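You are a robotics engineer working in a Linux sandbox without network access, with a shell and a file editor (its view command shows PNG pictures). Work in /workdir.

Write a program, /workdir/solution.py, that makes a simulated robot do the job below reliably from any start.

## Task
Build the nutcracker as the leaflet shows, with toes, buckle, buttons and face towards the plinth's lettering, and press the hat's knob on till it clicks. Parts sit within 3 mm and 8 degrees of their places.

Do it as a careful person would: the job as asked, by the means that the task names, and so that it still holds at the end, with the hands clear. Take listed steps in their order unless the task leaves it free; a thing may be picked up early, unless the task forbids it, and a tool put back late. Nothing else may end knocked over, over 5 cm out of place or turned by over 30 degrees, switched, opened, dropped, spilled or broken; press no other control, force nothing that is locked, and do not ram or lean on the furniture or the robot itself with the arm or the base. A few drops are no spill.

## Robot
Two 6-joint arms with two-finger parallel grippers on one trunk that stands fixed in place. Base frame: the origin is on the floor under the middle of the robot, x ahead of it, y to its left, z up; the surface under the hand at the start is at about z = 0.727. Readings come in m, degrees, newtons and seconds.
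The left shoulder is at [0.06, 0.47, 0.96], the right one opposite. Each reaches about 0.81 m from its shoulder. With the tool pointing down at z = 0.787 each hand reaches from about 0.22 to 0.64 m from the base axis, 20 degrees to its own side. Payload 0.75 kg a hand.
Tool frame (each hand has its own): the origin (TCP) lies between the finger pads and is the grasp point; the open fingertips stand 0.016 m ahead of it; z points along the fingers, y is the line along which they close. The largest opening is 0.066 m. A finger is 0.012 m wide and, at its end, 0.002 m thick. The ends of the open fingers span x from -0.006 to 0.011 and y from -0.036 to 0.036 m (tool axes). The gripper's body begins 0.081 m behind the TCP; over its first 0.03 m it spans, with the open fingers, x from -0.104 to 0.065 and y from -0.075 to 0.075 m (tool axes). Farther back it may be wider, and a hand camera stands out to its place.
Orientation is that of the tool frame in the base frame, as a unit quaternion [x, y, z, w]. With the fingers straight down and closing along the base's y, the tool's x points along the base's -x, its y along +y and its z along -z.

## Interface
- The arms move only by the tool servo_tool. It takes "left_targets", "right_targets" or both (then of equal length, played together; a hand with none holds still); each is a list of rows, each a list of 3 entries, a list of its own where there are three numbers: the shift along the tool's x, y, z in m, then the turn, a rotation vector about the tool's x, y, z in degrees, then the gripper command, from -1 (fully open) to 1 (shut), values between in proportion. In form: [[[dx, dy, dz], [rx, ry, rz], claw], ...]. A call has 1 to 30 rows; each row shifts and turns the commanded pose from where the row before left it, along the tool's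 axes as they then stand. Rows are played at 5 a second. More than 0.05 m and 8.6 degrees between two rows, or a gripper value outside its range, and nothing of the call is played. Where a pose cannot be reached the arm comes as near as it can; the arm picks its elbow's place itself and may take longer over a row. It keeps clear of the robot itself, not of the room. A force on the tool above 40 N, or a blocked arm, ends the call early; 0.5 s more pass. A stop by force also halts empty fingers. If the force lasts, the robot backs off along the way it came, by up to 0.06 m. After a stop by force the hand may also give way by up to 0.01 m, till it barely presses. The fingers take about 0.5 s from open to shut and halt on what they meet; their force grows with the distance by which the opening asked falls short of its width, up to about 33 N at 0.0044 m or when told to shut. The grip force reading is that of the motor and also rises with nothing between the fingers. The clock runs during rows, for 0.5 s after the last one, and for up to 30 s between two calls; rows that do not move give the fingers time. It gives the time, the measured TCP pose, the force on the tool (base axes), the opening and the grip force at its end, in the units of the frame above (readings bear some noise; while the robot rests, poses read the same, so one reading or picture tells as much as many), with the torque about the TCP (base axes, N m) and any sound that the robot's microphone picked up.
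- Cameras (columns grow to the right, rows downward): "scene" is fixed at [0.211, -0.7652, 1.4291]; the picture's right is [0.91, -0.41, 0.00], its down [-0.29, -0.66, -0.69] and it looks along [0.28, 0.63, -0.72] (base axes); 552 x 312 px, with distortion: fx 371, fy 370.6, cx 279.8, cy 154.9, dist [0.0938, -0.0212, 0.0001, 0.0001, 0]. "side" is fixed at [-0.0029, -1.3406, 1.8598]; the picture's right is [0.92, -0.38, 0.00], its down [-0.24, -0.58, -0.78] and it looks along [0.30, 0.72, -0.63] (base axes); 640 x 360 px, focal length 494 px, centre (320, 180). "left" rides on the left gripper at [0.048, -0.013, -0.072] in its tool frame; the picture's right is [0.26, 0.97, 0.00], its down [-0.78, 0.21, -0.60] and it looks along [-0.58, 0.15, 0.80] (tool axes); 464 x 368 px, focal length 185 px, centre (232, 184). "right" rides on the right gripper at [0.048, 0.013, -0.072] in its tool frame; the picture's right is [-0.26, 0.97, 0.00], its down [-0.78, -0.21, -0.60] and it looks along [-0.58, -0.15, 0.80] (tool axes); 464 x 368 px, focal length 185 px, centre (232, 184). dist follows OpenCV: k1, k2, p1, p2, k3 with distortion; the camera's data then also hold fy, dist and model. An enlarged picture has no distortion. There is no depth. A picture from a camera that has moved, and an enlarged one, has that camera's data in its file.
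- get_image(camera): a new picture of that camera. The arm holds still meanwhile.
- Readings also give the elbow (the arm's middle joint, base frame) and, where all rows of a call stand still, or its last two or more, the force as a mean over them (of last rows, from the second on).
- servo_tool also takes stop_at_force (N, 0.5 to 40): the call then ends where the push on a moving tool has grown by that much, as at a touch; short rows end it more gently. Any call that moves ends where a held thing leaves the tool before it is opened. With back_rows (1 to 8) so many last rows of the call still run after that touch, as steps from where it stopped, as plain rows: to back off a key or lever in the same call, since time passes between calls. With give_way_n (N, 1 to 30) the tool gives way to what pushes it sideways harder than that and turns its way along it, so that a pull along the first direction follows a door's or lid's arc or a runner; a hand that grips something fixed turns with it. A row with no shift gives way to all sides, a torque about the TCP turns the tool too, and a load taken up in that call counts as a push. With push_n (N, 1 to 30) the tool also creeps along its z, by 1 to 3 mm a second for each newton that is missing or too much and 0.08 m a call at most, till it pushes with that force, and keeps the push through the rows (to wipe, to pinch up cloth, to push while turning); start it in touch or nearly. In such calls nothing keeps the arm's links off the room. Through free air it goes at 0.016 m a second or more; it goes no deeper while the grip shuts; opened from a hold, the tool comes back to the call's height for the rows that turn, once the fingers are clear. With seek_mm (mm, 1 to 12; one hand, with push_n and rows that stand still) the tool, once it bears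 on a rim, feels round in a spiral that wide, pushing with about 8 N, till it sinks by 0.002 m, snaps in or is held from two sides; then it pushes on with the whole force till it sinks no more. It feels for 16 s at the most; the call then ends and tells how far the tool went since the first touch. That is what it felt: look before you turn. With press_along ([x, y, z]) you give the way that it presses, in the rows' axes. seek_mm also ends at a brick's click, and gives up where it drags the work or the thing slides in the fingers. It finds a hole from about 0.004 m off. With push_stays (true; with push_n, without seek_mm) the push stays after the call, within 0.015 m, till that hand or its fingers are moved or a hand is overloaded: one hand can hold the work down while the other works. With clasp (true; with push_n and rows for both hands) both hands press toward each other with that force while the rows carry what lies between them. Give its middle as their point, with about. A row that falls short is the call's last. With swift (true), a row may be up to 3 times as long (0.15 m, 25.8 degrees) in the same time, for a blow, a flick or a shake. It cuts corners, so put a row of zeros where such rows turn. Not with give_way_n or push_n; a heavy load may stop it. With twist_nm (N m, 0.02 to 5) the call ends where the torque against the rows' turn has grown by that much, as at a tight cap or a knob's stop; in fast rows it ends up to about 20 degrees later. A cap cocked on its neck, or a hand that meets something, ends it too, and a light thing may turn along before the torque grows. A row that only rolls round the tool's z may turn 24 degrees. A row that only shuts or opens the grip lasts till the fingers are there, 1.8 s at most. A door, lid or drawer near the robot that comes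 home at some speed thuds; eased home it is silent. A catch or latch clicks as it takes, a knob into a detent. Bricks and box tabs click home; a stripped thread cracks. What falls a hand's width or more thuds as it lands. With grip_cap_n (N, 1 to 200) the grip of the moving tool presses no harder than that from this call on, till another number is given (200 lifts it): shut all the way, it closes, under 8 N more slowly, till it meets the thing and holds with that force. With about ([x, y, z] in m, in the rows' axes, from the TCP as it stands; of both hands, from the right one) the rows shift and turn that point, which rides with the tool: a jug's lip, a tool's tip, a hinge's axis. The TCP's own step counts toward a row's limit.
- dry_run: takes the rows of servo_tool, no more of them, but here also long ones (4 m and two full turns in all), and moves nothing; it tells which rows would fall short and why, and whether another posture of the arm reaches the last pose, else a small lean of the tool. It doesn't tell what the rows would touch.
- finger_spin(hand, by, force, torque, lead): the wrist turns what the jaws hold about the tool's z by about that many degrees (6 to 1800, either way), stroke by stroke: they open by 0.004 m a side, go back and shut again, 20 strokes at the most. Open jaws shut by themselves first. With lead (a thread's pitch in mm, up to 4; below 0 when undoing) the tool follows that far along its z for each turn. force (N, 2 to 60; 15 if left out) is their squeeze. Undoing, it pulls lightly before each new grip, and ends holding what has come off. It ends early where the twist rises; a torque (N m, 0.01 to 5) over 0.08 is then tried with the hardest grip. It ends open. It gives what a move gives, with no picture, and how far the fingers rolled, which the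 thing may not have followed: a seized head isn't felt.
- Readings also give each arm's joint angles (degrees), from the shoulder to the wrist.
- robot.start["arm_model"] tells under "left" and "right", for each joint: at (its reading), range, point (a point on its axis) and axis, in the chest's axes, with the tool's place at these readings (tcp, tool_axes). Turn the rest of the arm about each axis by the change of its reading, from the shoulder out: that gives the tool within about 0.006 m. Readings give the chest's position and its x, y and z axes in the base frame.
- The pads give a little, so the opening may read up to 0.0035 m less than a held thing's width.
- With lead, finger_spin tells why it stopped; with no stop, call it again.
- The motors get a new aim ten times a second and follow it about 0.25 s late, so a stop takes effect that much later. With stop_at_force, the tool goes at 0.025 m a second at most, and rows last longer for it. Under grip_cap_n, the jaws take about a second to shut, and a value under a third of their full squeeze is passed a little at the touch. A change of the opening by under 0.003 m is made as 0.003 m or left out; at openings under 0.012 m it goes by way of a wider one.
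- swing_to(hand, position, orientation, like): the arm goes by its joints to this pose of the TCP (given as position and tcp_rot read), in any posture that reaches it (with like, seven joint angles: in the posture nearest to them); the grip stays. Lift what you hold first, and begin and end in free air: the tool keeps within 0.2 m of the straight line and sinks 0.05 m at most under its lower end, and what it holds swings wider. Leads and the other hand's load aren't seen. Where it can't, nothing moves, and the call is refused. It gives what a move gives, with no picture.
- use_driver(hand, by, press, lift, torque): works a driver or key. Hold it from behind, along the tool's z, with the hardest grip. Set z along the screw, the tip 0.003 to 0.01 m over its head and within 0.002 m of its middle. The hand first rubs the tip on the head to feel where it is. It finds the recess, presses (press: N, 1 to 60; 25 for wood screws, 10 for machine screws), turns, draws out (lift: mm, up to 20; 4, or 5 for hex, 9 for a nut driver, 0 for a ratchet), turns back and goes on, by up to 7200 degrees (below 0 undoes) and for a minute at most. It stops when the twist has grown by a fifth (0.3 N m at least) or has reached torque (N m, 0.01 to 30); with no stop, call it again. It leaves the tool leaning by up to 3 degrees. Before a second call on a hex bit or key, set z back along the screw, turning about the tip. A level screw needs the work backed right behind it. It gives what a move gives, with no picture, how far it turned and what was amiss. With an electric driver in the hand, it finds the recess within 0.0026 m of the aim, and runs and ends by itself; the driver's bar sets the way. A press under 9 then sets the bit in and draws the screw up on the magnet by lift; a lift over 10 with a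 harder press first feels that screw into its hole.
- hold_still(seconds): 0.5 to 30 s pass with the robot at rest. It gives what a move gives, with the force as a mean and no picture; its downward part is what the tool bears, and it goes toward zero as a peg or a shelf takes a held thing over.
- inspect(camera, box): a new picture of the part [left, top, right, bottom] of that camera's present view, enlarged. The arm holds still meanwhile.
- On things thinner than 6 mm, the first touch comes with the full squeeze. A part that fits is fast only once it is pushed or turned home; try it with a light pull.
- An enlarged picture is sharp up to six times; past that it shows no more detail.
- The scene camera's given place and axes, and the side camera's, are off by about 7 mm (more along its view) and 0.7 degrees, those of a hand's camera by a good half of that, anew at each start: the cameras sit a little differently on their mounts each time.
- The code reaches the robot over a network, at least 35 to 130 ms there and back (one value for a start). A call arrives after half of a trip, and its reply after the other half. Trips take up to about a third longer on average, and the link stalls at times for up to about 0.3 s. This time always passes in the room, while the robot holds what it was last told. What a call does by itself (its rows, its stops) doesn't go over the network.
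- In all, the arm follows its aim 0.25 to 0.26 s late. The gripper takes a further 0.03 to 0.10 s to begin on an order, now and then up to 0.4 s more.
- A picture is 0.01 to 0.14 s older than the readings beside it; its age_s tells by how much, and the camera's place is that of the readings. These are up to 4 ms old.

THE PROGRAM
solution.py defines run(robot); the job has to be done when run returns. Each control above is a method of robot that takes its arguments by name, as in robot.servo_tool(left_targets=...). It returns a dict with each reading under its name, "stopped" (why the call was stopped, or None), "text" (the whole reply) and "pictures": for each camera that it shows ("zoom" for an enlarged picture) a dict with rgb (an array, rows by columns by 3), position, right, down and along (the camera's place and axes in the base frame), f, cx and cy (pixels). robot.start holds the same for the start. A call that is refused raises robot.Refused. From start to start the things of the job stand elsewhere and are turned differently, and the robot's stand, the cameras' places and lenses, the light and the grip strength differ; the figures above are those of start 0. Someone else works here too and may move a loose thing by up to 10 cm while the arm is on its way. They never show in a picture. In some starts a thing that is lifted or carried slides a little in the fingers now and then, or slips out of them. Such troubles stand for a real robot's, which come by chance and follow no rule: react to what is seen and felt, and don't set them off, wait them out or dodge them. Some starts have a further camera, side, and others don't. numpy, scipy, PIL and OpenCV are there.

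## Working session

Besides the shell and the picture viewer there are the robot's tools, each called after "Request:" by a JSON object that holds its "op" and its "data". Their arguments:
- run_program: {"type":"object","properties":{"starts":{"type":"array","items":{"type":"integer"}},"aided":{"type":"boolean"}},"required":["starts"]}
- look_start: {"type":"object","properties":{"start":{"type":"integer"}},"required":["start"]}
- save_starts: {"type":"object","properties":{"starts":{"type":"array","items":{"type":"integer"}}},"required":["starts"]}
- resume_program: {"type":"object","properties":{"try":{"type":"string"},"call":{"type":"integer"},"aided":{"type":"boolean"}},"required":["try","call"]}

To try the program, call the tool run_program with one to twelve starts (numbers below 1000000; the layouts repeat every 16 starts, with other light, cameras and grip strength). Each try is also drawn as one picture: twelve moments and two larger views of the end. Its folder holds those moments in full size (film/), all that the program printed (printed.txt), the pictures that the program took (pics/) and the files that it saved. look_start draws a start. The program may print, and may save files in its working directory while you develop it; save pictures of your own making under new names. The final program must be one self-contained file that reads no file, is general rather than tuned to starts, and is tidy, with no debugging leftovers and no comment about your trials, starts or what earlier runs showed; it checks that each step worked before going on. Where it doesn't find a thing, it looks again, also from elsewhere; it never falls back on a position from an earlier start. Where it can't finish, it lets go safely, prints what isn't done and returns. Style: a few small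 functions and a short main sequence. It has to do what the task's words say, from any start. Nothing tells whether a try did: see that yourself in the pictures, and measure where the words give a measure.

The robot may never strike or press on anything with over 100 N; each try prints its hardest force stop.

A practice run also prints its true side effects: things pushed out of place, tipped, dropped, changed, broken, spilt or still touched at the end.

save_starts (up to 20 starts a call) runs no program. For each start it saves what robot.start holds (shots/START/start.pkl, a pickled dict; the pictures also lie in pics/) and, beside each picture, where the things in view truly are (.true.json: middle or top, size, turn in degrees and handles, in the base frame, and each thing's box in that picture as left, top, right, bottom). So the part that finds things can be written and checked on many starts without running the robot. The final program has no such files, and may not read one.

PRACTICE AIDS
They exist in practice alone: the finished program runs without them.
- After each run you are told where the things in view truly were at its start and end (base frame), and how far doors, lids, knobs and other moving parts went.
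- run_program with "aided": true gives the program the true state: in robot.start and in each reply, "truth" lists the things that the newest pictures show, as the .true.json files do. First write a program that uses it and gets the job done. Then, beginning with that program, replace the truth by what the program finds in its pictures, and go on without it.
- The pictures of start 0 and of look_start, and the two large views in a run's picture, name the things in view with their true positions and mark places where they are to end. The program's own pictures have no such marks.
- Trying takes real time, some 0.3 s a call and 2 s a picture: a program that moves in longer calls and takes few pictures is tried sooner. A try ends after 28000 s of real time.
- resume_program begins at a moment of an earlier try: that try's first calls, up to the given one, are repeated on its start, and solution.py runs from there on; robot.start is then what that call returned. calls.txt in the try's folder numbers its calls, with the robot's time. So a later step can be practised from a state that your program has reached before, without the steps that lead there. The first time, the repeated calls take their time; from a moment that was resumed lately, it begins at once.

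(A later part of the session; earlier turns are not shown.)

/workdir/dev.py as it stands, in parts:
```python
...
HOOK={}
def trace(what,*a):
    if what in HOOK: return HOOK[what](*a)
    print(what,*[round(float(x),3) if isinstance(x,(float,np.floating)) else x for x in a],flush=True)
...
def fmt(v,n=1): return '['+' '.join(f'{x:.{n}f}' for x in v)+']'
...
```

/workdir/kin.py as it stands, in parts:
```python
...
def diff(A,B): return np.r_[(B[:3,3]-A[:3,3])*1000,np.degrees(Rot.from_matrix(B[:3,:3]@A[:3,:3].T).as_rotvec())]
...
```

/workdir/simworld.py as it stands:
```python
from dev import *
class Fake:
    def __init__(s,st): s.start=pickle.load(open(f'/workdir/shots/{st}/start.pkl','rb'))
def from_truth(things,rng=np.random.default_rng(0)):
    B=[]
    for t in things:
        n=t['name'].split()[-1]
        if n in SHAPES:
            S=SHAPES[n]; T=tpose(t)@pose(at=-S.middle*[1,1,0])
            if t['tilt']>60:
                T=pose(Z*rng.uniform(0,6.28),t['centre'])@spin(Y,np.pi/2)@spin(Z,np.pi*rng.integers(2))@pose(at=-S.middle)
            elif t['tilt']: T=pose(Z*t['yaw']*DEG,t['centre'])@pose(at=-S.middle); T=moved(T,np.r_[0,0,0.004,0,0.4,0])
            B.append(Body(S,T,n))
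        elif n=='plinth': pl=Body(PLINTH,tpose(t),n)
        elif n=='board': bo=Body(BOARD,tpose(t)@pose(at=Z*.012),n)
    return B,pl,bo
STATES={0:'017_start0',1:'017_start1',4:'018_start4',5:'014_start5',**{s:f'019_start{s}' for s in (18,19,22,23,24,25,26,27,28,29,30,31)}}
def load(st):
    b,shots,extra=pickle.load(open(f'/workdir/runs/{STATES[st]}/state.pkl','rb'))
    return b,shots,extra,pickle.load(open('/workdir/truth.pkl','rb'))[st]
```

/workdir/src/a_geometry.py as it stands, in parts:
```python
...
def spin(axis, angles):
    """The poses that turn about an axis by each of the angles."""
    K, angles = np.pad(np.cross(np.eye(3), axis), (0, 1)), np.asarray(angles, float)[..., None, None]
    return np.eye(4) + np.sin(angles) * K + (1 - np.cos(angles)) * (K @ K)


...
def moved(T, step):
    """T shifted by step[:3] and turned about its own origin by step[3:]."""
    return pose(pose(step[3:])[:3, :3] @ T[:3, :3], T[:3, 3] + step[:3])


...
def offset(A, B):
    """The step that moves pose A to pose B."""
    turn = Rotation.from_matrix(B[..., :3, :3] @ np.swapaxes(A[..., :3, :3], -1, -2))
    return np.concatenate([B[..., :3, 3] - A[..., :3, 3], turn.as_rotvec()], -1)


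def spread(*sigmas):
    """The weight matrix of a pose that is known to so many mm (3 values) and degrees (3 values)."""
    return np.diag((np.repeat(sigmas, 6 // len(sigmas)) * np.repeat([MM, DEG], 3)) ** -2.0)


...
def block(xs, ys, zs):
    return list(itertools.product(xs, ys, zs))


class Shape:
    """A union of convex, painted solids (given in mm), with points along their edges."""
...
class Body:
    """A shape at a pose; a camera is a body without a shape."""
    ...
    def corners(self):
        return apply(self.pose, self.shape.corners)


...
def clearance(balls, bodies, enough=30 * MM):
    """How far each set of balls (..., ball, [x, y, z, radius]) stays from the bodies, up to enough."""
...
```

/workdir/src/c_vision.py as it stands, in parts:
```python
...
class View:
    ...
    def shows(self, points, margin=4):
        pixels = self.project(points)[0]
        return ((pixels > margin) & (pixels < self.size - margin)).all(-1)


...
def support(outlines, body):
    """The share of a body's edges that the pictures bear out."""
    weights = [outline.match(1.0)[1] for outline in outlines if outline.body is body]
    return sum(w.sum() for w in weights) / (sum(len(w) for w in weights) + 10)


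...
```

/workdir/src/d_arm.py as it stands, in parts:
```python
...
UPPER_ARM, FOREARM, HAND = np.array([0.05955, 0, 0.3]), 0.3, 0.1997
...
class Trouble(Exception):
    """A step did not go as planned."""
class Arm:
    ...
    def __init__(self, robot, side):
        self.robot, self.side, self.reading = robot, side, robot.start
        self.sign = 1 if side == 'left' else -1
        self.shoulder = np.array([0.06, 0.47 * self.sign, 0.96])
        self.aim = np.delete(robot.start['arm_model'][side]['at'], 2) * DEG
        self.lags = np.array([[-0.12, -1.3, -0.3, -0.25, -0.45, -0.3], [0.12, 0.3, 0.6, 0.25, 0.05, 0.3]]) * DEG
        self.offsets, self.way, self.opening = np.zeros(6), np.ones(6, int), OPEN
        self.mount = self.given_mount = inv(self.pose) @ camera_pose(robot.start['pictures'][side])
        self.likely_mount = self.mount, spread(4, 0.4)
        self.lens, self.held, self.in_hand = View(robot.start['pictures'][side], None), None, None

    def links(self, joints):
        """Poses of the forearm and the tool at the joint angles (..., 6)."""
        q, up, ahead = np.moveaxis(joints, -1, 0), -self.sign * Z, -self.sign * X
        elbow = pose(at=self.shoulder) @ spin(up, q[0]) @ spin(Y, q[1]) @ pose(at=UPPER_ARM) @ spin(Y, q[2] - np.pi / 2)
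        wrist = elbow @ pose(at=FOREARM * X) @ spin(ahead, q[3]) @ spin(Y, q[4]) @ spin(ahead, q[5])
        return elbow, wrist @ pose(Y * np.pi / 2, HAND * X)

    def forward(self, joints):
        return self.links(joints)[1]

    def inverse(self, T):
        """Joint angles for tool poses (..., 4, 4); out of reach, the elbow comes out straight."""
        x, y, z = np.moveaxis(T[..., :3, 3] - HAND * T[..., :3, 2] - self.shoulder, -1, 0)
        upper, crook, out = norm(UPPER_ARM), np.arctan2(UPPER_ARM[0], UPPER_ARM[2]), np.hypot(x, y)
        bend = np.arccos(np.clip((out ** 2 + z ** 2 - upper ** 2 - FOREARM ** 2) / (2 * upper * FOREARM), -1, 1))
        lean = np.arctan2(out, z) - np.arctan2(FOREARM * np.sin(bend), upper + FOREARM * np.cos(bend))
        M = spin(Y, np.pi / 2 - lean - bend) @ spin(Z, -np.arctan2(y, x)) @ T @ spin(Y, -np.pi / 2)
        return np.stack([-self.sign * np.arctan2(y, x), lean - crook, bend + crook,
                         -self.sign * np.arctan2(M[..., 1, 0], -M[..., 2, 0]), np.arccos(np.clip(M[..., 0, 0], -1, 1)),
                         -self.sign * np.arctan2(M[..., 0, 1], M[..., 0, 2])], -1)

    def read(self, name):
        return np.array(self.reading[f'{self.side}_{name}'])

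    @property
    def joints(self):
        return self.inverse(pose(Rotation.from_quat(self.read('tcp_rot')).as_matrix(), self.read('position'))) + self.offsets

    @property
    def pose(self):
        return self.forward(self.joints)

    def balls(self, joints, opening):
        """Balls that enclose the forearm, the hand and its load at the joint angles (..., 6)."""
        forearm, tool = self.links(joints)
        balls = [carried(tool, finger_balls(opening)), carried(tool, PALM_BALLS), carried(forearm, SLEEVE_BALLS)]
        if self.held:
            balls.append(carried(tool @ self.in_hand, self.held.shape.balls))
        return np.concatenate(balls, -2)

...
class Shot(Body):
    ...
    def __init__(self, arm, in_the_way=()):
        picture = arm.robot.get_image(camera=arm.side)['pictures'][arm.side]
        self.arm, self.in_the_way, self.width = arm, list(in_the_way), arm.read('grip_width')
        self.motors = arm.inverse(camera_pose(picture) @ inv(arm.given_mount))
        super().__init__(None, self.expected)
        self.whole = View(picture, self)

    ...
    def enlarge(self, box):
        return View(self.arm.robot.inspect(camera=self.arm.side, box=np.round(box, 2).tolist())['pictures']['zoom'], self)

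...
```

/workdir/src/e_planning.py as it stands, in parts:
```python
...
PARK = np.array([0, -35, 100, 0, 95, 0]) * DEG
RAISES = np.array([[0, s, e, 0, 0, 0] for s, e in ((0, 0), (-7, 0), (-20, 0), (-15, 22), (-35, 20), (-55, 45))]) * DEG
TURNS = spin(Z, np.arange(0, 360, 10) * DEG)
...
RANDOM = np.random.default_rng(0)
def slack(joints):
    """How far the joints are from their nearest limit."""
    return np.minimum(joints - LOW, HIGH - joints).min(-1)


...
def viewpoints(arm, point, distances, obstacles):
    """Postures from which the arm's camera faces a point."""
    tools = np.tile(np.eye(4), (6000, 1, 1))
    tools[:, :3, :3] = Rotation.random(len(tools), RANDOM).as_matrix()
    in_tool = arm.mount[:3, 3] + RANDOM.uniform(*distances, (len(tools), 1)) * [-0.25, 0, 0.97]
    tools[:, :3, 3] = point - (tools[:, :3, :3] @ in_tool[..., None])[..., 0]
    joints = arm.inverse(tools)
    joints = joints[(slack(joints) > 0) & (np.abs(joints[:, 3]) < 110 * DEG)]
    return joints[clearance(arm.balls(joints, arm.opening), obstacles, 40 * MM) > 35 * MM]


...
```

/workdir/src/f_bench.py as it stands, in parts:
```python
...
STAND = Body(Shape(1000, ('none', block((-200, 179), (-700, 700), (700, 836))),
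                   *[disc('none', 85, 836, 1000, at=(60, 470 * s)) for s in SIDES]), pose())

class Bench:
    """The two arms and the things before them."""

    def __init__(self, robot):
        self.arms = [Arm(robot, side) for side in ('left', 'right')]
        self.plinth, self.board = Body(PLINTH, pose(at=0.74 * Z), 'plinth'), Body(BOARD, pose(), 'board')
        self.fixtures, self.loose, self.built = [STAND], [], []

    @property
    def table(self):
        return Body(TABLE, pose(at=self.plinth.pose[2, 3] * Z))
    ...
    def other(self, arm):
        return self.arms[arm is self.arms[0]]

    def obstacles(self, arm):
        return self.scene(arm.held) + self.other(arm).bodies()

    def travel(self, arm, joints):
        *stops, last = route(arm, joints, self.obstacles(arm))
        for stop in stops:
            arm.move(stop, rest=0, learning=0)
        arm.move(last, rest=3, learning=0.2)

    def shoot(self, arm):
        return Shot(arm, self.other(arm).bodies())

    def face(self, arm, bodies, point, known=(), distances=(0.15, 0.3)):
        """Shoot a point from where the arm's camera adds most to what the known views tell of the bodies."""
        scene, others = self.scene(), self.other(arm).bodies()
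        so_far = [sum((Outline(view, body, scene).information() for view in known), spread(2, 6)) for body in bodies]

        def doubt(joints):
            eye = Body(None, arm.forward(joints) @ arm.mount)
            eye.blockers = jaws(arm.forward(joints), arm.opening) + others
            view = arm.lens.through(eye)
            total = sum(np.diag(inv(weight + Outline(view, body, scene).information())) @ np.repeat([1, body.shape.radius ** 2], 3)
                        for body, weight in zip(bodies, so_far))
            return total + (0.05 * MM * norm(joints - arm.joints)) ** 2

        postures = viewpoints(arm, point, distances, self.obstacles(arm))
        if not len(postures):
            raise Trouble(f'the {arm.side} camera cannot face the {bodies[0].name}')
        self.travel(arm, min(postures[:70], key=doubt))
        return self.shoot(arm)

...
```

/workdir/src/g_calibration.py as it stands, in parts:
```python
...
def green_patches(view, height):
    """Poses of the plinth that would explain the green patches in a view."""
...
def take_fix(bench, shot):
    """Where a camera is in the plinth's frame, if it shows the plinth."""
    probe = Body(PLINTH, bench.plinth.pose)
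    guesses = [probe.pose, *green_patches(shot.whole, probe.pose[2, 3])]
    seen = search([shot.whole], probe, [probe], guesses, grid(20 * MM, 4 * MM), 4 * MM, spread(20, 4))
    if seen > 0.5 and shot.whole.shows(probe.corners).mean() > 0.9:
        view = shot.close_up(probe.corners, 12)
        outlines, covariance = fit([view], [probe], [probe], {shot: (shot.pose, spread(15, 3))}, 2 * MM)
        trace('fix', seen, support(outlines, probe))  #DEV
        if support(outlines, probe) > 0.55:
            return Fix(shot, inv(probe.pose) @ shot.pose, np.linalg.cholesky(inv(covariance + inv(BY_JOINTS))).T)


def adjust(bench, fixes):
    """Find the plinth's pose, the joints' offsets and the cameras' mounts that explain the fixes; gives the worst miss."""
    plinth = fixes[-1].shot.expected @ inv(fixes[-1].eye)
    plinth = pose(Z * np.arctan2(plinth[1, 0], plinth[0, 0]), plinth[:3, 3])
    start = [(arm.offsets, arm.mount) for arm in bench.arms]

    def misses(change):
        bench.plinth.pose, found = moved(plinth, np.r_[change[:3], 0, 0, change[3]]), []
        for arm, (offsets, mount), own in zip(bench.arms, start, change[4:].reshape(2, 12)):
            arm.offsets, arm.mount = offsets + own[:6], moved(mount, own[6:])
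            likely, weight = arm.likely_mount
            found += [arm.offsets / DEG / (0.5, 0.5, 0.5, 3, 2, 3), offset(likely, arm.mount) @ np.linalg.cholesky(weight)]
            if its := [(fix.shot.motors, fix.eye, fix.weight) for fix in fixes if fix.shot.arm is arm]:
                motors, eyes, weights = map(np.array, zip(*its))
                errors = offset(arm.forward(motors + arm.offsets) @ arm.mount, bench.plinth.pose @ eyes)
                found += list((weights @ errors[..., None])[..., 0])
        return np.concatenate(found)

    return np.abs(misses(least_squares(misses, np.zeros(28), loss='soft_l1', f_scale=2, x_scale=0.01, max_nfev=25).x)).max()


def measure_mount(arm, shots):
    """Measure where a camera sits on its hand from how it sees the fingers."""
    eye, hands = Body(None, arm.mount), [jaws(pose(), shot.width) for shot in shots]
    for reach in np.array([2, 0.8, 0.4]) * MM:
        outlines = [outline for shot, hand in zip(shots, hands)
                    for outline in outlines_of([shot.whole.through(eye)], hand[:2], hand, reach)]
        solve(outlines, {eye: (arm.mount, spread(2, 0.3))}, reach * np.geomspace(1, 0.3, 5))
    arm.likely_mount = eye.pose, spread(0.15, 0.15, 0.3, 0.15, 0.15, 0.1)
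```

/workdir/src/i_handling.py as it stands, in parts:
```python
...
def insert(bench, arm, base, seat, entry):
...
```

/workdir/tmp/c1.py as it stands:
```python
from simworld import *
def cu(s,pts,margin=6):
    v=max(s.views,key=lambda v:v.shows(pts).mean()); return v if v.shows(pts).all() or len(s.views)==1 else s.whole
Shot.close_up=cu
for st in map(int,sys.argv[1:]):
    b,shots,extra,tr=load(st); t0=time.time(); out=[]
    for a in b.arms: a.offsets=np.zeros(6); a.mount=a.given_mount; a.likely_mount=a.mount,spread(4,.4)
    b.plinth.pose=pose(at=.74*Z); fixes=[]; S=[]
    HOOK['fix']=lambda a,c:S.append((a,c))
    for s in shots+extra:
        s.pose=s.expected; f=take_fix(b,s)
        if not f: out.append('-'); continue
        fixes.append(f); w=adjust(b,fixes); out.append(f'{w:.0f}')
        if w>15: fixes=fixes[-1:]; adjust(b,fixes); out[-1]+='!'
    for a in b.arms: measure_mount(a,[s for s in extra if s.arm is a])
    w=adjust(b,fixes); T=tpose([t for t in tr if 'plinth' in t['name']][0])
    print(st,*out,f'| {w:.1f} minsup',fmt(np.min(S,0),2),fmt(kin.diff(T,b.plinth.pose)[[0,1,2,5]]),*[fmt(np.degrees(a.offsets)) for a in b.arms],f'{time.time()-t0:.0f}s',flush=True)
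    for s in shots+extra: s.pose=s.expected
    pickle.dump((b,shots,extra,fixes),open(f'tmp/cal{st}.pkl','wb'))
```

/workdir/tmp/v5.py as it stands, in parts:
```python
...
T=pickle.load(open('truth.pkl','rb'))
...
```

```bash
cd /workdir && ./py - <<'E'
import re
p='src/d_arm.py'; s=open(p).read()
s=s.replace("self.shoulder = np.array([0.06, 0.47 * self.sign, 0.96])","self.shoulder = self.given_shoulder = pose(at=(0.06, 0.47 * self.sign, 0.96))")
s=s.replace("elbow = pose(at=self.shoulder) @ spin(up","elbow = self.shoulder @ spin(up")
s=s.replace("""        x, y, z = np.moveaxis(T[..., :3, 3] - HAND * T[..., :3, 2] - self.shoulder, -1, 0)""","""        T = inv(self.shoulder) @ T
        x, y, z = np.moveaxis(T[..., :3, 3] - HAND * T[..., :3, 2], -1, 0)""")
s=s.replace("""    @property
    def joints(self):
        return self.inverse(pose(""","""    def motors(self, T):
        \"\"\"The motors' angles at which the robot reports the tool pose T.\"\"\"
        return self.inverse(self.shoulder @ inv(self.given_shoulder) @ T)

    @property
    def joints(self):
        return self.motors(pose(""")
s=s.replace("self.motors = arm.inverse(camera_pose","self.motors = arm.motors(camera_pose")
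open(p,'w').write(s)
p='src/g_calibration.py'; s=open(p).read()
a=s.index("def adjust"); b=s.index("def measure_mount")
s=s[:a]+'''def adjust(bench, fixes):
    """Find the plinth's pose and the errors of the arms that explain the fixes; gives the worst miss."""
    plinth = fixes[-1].shot.expected @ inv(fixes[-1].eye)
    plinth = pose(Z * np.arctan2(plinth[1, 0], plinth[0, 0]), plinth[:3, 3])
    start = [(arm.offsets, arm.mount, arm.shoulder) for arm in bench.arms]

    def misses(change):
        bench.plinth.pose, found = moved(plinth, np.r_[change[:3], 0, 0, change[3]]), []
        for arm, (offsets, mount, shoulder), own in zip(bench.arms, start, change[4:].reshape(2, 3, 6)):
            arm.offsets, arm.mount, arm.shoulder = offsets + own[0], moved(mount, own[1]), moved(shoulder, own[2])
            found += [arm.offsets / DEG / (0.5, 0.5, 0.5, 3, 2, 3),
                      offset(arm.likely_mount[0], arm.mount) @ np.sqrt(arm.likely_mount[1]),
                      offset(arm.given_shoulder, arm.shoulder) @ np.sqrt(spread(3, 0.3))]
            if its := [(fix.shot.motors, fix.eye, fix.weight) for fix in fixes if fix.shot.arm is arm]:
                motors, eyes, weights = map(np.array, zip(*its))
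                errors = offset(arm.forward(motors + arm.offsets) @ arm.mount, bench.plinth.pose @ eyes)
                found += list((weights @ errors[..., None])[..., 0])
        return np.concatenate(found)

    best = least_squares(misses, np.zeros(40), loss='soft_l1', f_scale=2, x_scale=0.01, max_nfev=20)
    return np.abs(misses(best.x)).max()


'''+s[b:]
open(p,'w').write(s)
p='simworld.py'; s=open(p).read()
s=s.replace("    return b,shots,extra,pickle","    for a in b.arms:\n        if a.shoulder.ndim==1: a.shoulder=a.given_shoulder=pose(at=a.shoulder)\n    return b,shots,extra,pickle")
s+='''def cal(st):
    b,shots=pickle.load(open(f'/workdir/tmp/cal{st}.pkl','rb'))
    return b,shots,pickle.load(open('/workdir/truth.pkl','rb'))[st]
'''
open(p,'w').write(s)
p='tmp/c1.py'; s=open(p).read()
s=s.replace("return v if v.shows(pts).all() or len(s.views)==1 else s.whole","s.ok=v.shows(pts).all() and s.motors[2]>30*DEG; return v if v.shows(pts).all() or len(s.views)==1 else s.whole")
s=s.replace("if not f:","if not f or not s.ok:").replace("pickle.dump((b,shots,extra,fixes)","b.fixes=b.mounts=None; pickle.dump((b,shots)")
open(p,'w').write(s)
E
(./py tmp/c1.py 0 1 18 19 4 5 22 23 > tmp/o1.txt 2>&1 & ./py tmp/c1.py 24 25 26 27 28 29 30 31 > tmp/o2.txt 2>&1; wait); cat tmp/o1.txt tmp/o2.txt; cat tmp/v5.py
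```

```text
0 - - - - - - - - - - - - - 0 1 2 - - - - - - | 1.1 minsup [0.75 0.75] [2.4 -2.1 -0.5 -0.2] [0.0 0.2 -0.0 0.5 -1.4 3.0] [0.0 0.0 0.0 0.0 0.0 0.0] 6s
1 - 0 - - - - - - - - - 1 - - - - - - - 24! - - | 1.2 minsup [0.70 0.69] [0.6 -2.1 0.0 -4.6] [-0.0 0.0 -0.0 0.0 0.0 -0.0] [-0.0 0.1 0.1 -1.6 2.3 -0.3] 7s
18 - - - - - - - - - 1 7 - - 3 3 - - 3 - - 3 3 | 3.0 minsup [0.72 0.71] [3.9 -1.8 1.5 -0.6] [1.5 0.0 -1.1 -3.7 -1.4 1.2] [-0.8 -0.2 -0.1 1.7 1.6 -0.1] 8s
19 - - - - - - - - - - - 0 - 2 1 - - - 4 - 2 - | 2.0 minsup [0.53 0.52] [13.6 6.1 -0.1 0.9] [-0.4 -0.2 0.1 -1.2 -1.9 -0.6] [-0.7 -0.2 -0.3 3.4 -3.9 1.0] 7s
4 - - - - - - - - - - - 1 1 - 2 2 2 - - - - - | 1.9 minsup [0.72 0.72] [1.9 -4.5 -0.2 -0.4] [-0.1 -0.1 0.0 1.9 -1.5 -0.3] [0.2 0.0 0.0 -2.3 0.8 -1.6] 7s
5 - - - - - - - - - - - - - 0 - - - - - - 1 - | 0.5 minsup [0.73 0.73] [-1.3 -3.8 0.3 0.5] [-0.1 -0.0 0.0 1.3 0.4 0.9] [-0.1 0.0 0.1 -1.5 1.0 -0.7] 7s
22 - - 2 - - - - - - - - 4 - 2 2 - 2 - - - 2 - | 2.5 minsup [0.62 0.62] [3.1 -7.3 -0.8 -0.7] [-0.0 0.2 0.1 1.9 -2.5 6.7] [-0.1 0.0 0.5 -2.2 0.7 0.7] 9s
23 - - - - - - - - - - - - - - - 1 1 - - - - - | 0.8 minsup [0.70 0.71] [12.4 -60.1 -3.0 -1.0] [0.0 0.2 0.0 -0.7 1.6 0.0] [-0.0 -0.1 -0.1 2.3 0.3 -1.2] 6s
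24 - - - - - - - - - - 4 - - - - - - 2 2 - - - | 2.3 minsup [0.68 0.69] [4.9 -1.7 2.1 -0.7] [-1.2 -0.0 0.1 2.9 1.2 -5.1] [0.9 -0.1 -0.2 -3.5 0.1 1.0] 7s
25 - - - - - - - - - - - - 0 - 1 - - 2 - 2 - - | 8.6 minsup [0.71 0.66] [-1.2 -0.5 -6.2 0.0] [0.5 1.9 -1.1 -0.9 -1.7 1.4] [-0.7 -0.0 -0.1 3.4 1.2 -2.2] 8s
26 0 - - - 2 - - - - - - 2 - 2 - - - - - - 2 - | 1.7 minsup [0.64 0.64] [-4.5 1.6 2.3 0.1] [-0.6 -0.2 -0.4 2.3 2.3 -5.1] [-0.2 0.6 0.4 -0.9 1.3 1.1] 7s
27 - - - - - - - - - - - - 1 - - - - 1 - - 2 - | 1.7 minsup [0.54 0.44] [-5.2 8.7 -0.4 0.8] [0.4 0.1 0.2 -3.5 2.6 0.4] [-0.8 0.0 -0.0 4.8 1.0 0.1] 7s
28 1 - - - 2 2 - - - 2 - 2 - 2 - - - - - 2 - 2 | 1.9 minsup [0.67 0.67] [2.4 -4.1 0.4 -0.1] [0.2 0.2 -0.3 0.4 -1.8 0.6] [-0.2 0.3 -0.1 -0.9 1.0 -0.9] 9s
29 - - - - - - - - - - - 4 - 4 - 1 - - 21! - - - | 1.3 minsup [0.74 0.64] [-15.4 11.9 -6.5 1.6] [0.0 -0.0 -0.0 0.0 -0.0 -0.0] [-0.0 0.1 0.1 3.8 1.0 -0.2] 7s
30 - - - - - - - - - - - - - - 3 - - - 3 - - - | 1.4 minsup [0.66 0.66] [3.8 4.1 2.1 1.4] [0.7 0.2 0.0 -3.5 -0.0 -0.6] [0.1 0.1 -0.1 -1.6 -0.4 -2.1] 7s
31 - - - - - - - - - - - - - - - - - - - - - 1 | 0.5 minsup [0.62 0.64] [1.6 -4.4 0.7 -0.6] [0.0 -0.0 0.0 -0.0 -0.0 -0.0] [-0.0 0.1 0.1 -1.4 1.1 -1.1] 5s
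from simworld import *
ims=[]
for st in sorted(STATES,key=lambda s:s%16):
    b,shots,extra,tr=load(st)
    z=b.plinth.pose[2,3]; xs,ys=np.arange(0.95,0.1,-0.003),np.arange(0.7,-0.6,-0.003)
    P=np.array(block(xs,ys,(z,))).reshape(len(xs),len(ys),3); L=[]
    for s in shots:
        px=s.whole.project(P)[0]; im=sample(s.whole.rgb,px); ok=s.whole.shows(P); ok[ok]=s.whole.cast([STAND],px[ok])[0]==0; im[~ok]=np.nan; L.append(im)
    ims.append(np.nan_to_num(np.nanmedian(L,0)).astype(np.uint8))
mont(ims,'tmp/a.png',4,0.9)
T=pickle.load(open('truth.pkl','rb'))
for st in range(16):
    tr=T[st] if isinstance(T[st],list) else list(T[st].values())
    bo=tpose([t for t in tr if 'board' in t['name']][0]); P=np.array([apply(inv(bo),t['centre']) for t in tr if t['name'].split()[-1] in SHAPES])
    print(st,fmt(P.min(0)[:2]*1000,0),fmt(P.max(0)[:2]*1000,0),[(fmt(apply(inv(bo),t['centre'])*1000,0),t['centre'][:2],t['yaw']) for t in tr if 'leaflet' in t['name']])
```

```bash
cd /workdir && cat > tmp/c6.py <<'E'
from simworld import *
b,shots,extra,tr=load(0)
for s in shots+extra:
    s.pose=s.expected; c=b.plinth.corners
    print(fmt(np.degrees(s.motors),0),round(s.whole.shows(c).mean(),2),round(max(v.shows(c).mean() for v in s.views),2),len(list(green_patches(s.whole,.74))))
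E
./py tmp/c6.py; cat tmp/c1.py | head -5
```

```text
[4 -20 126 18 35 153] 0.81 0.66 4
[-5 15 80 11 115 -6] 0.06 0.12 4
[20 9 80 -14 99 -80] 1.0 0.99 4
[55 25 65 -20 60 -140] 1.0 0.81 4
[45 -11 120 -34 40 -131] 1.0 0.9 4
[5 -20 125 16 35 155] 1.0 0.99 4
[-5 15 80 10 115 -5] 0.61 0.6 4
[20 10 80 -15 100 -80] 1.0 0.44 8
[55 25 65 -21 60 -140] 1.0 0.6 4
[45 -11 120 -35 40 -130] 1.0 0.92 8
[83 41 76 -60 67 123] 1.0 1.0 4
[61 33 68 -14 60 84] 0.99 0.99 8
[73 30 96 -76 44 36] 0.99 0.99 4
[33 61 33 48 85 140] 1.0 1.0 4
[79 58 34 -45 86 147] 1.0 1.0 4
[58 40 52 -5 70 123] 1.0 1.0 4
[74 34 89 -55 67 122] 0.99 0.99 4
[57 7 127 -79 19 114] 1.0 1.0 4
[65 52 45 -32 92 166] 0.99 0.99 4
[58 16 103 -28 39 152] 1.0 1.0 4
[25 54 44 43 91 -163] 1.0 1.0 4
[9 37 89 66 73 -154] 1.0 1.0 4
from simworld import *
def cu(s,pts,margin=6):
    v=max(s.views,key=lambda v:v.shows(pts).mean()); s.ok=v.shows(pts).all() and s.motors[2]>30*DEG; return v if v.shows(pts).all() or len(s.views)==1 else s.whole
Shot.close_up=cu
for st in map(int,sys.argv[1:]):
```

```bash
cd /workdir && ./py - <<'E'
p='src/g_calibration.py'; s=open(p).read()
s=s.replace("if seen > 0.5 and shot.whole.shows(probe.corners).mean() > 0.9:","if seen > 0.5 and shot.whole.shows(probe.corners[:8]).all():")
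s=s.replace("if support(outlines, probe) > 0.55:","if support(outlines, probe) > 0.6:")
s+='''

def rounds(bench, fixes):
    """Shots of the table, and once there are fixes, of the plinth from postures unlike theirs."""
    for _ in range(3):
        yield from bench.tour()
        for turn in range(18 if fixes else 0):
            arm = bench.arms[turn // 3 % 2]
            bench.travel(bench.other(arm), PARK)
            arm.opening = (1, 0.6, 0.3)[turn % 3] * OPEN
            postures = viewpoints(arm, bench.plinth.middle, (0.24, 0.32), bench.obstacles(arm))
            done = [PARK] + [fix.shot.motors for fix in fixes if fix.shot.arm is arm]
            novelty = norm((postures[:, None] - done) * [2, 2, 2, 1, 1, 0.5], axis=2).min(1)
            bench.travel(arm, postures[(novelty * RANDOM.uniform(0.7, 1, len(postures))).argmax()])
            yield bench.shoot(arm)


def calibrate(bench):
    """Learn how the arms truly stand from many sights of the plinth, dropping older ones that disagree."""
    fixes = []
    for shot in rounds(bench, fixes):
        if fix := take_fix(bench, shot):
            fixes.append(fix)
            while adjust(bench, fixes) > 12 and len(fixes) > 1:
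                trace('dropfix', len(fixes))  #DEV
                del fixes[:len(fixes) // 2]
        shots = [[fix.shot for fix in fixes if fix.shot.arm is arm] for arm in bench.arms]
        if min(map(len, shots)) >= 9:
            for arm, its in zip(bench.arms, shots):
                measure_mount(arm, its)
            trace('calibrated', bench, adjust(bench, fixes), fixes)  #DEV
            return adjust(bench, fixes)
    raise Trouble('the plinth was not seen well enough')
'''
open(p,'w').write(s)
p='src/e_planning.py'; s=open(p).read()
s=s.replace("""    joints = joints[(slack(joints) > 0) & (np.abs(joints[:, 3]) < 110 * DEG)]
    return joints[clearance(arm.balls(joints, arm.opening), obstacles, 40 * MM) > 35 * MM]
""","""    joints = joints[(slack(joints) > 0) & (joints[:, 2] > 35 * DEG) & (np.abs(joints[:, 3]) < 110 * DEG)]
    return joints[clearance(arm.balls(joints, arm.opening), obstacles, 40 * MM) > 35 * MM]
""")
s=s.replace("RAISES =","""TOUR = np.array([[5, -20, 125, 15, 35, 155], [-5, 15, 80, 10, 115, -5], [20, 10, 80, -15, 100, -80],
                 [55, 25, 65, -20, 60, -140], [45, -10, 120, -35, 40, -130]]) * DEG
RAISES =""",1)
open(p,'w').write(s)
p='src/f_bench.py'; s=open(p).read()
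s=s.replace("""

class Bench:""","""
UNSEEN = Body(Shape(1000, ('none', block((100, 1000), (-1000, 1000), (0, 830))),
                    ('none', block((660, 1000), (-1000, 1000), (0, 1010)))), pose())


class Bench:""".replace("\nUNSEEN","UNSEEN"),1)
s=s.replace("[STAND], [], []","[STAND, UNSEEN], [], []")
s=s.replace("""    def travel(self, arm, joints):
""","""    def travel(self, arm, joints):
        if joints is PARK and np.abs(joints - arm.joints).max() < 3 * DEG:
            return
""")
s=s.replace("""    def face(""","""    def tour(self):
        \"\"\"Shots of the whole table, by one arm after the other.\"\"\"
        for arm in self.arms:
            self.travel(self.other(arm), PARK)
            arm.opening = OPEN
            for joints in TOUR:
                self.travel(arm, joints)
                yield self.shoot(arm)

    def face(""")
open(p,'w').write(s)
E
cat > exp1.py <<'E'
import sys; sys.path.insert(0,'/workdir')
from simworld import *
def save(b,name,*more):
    r=b.arms[0].robot; R=[a.reading for a in b.arms]
    for a in b.arms: a.robot=None; a.reading={k:v for k,v in a.reading.items() if k!='pictures'}
    pickle.dump((b,*more),open(name,'wb'))
    for a,x in zip(b.arms,R): a.robot=r; a.reading=x
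def run(robot):
    b=Bench(robot); calibrate(b); shots=[]
    for s in b.tour():
        w,h=s.whole.size; s.views=[s.enlarge([x*w,y*h,(x+.55)*w,(y+.55)*h]) for x in (0,.45) for y in (0,.45)]; shots.append(s)
    b.travel(b.arms[1],PARK)
    save(b,'state.pkl',shots,robot.get_image(camera='scene')['truth']); print('cpu',time.process_time())
E
cat >> dev.py <<'E'
FIXS=[]
HOOK['fix']=lambda a,c:FIXS.append(c)
def _cal(b,w,fixes): print('calibrated',f'{w:.1f}',len(fixes),'of',len(FIXS),'sup',fmt(np.percentile(FIXS,[0,50]),2),*[fmt(np.degrees(a.offsets))+fmt(kin.diff(a.given_shoulder,a.shoulder)) for a in b.arms],'t',b.arms[1].reading['time'],flush=True)
HOOK['calibrated']=_cal
E
./py -c "
from simworld import *
b=Bench(Fake(0)); a=b.arms[0]
B=a.balls(TOUR,OPEN); print((B[...,2]-B[...,3]).min(1), a.forward(TOUR)[:,:3,3].round(2), clearance(B,b.obstacles(a),.1))
"; grep -n "UNSEEN" -B2 -A3 src/f_bench.py | head -20
```

```text
[1.02 1.02 1.04 1.03 1.  ] [[0.43 0.41 1.04]
 [0.4  0.47 1.04]
 [0.43 0.39 1.06]
 [0.44 0.03 1.04]
 [0.39 0.24 1.01]] [0.1 0.1 0.1 0.1 0.1]
6-STAND = Body(Shape(1000, ('none', block((-200, 179), (-700, 700), (700, 836))),
7-                   *[disc('none', 85, 836, 1000, at=(60, 470 * s)) for s in SIDES]), pose())
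8:UNSEEN = Body(Shape(1000, ('none', block((100, 1000), (-1000, 1000), (0, 830))),
9-                    ('none', block((660, 1000), (-1000, 1000), (0, 1010)))), pose())
10-
11-
--
16-        self.arms = [Arm(robot, side) for side in ('left', 'right')]
17-        self.plinth, self.board = Body(PLINTH, pose(at=0.74 * Z), 'plinth'), Body(BOARD, pose(), 'board')
18:        self.fixtures, self.loose, self.built = [STAND, UNSEEN], [], []
19-
20-    @property
21-    def table(self):
```

```bash
cd /workdir && sed -i 's/            for joints in TOUR:/            for joints in TOUR[clearance(arm.balls(TOUR, OPEN), self.obstacles(arm)) > 25 * MM]:/' src/f_bench.py
```

```text
(no output)
```

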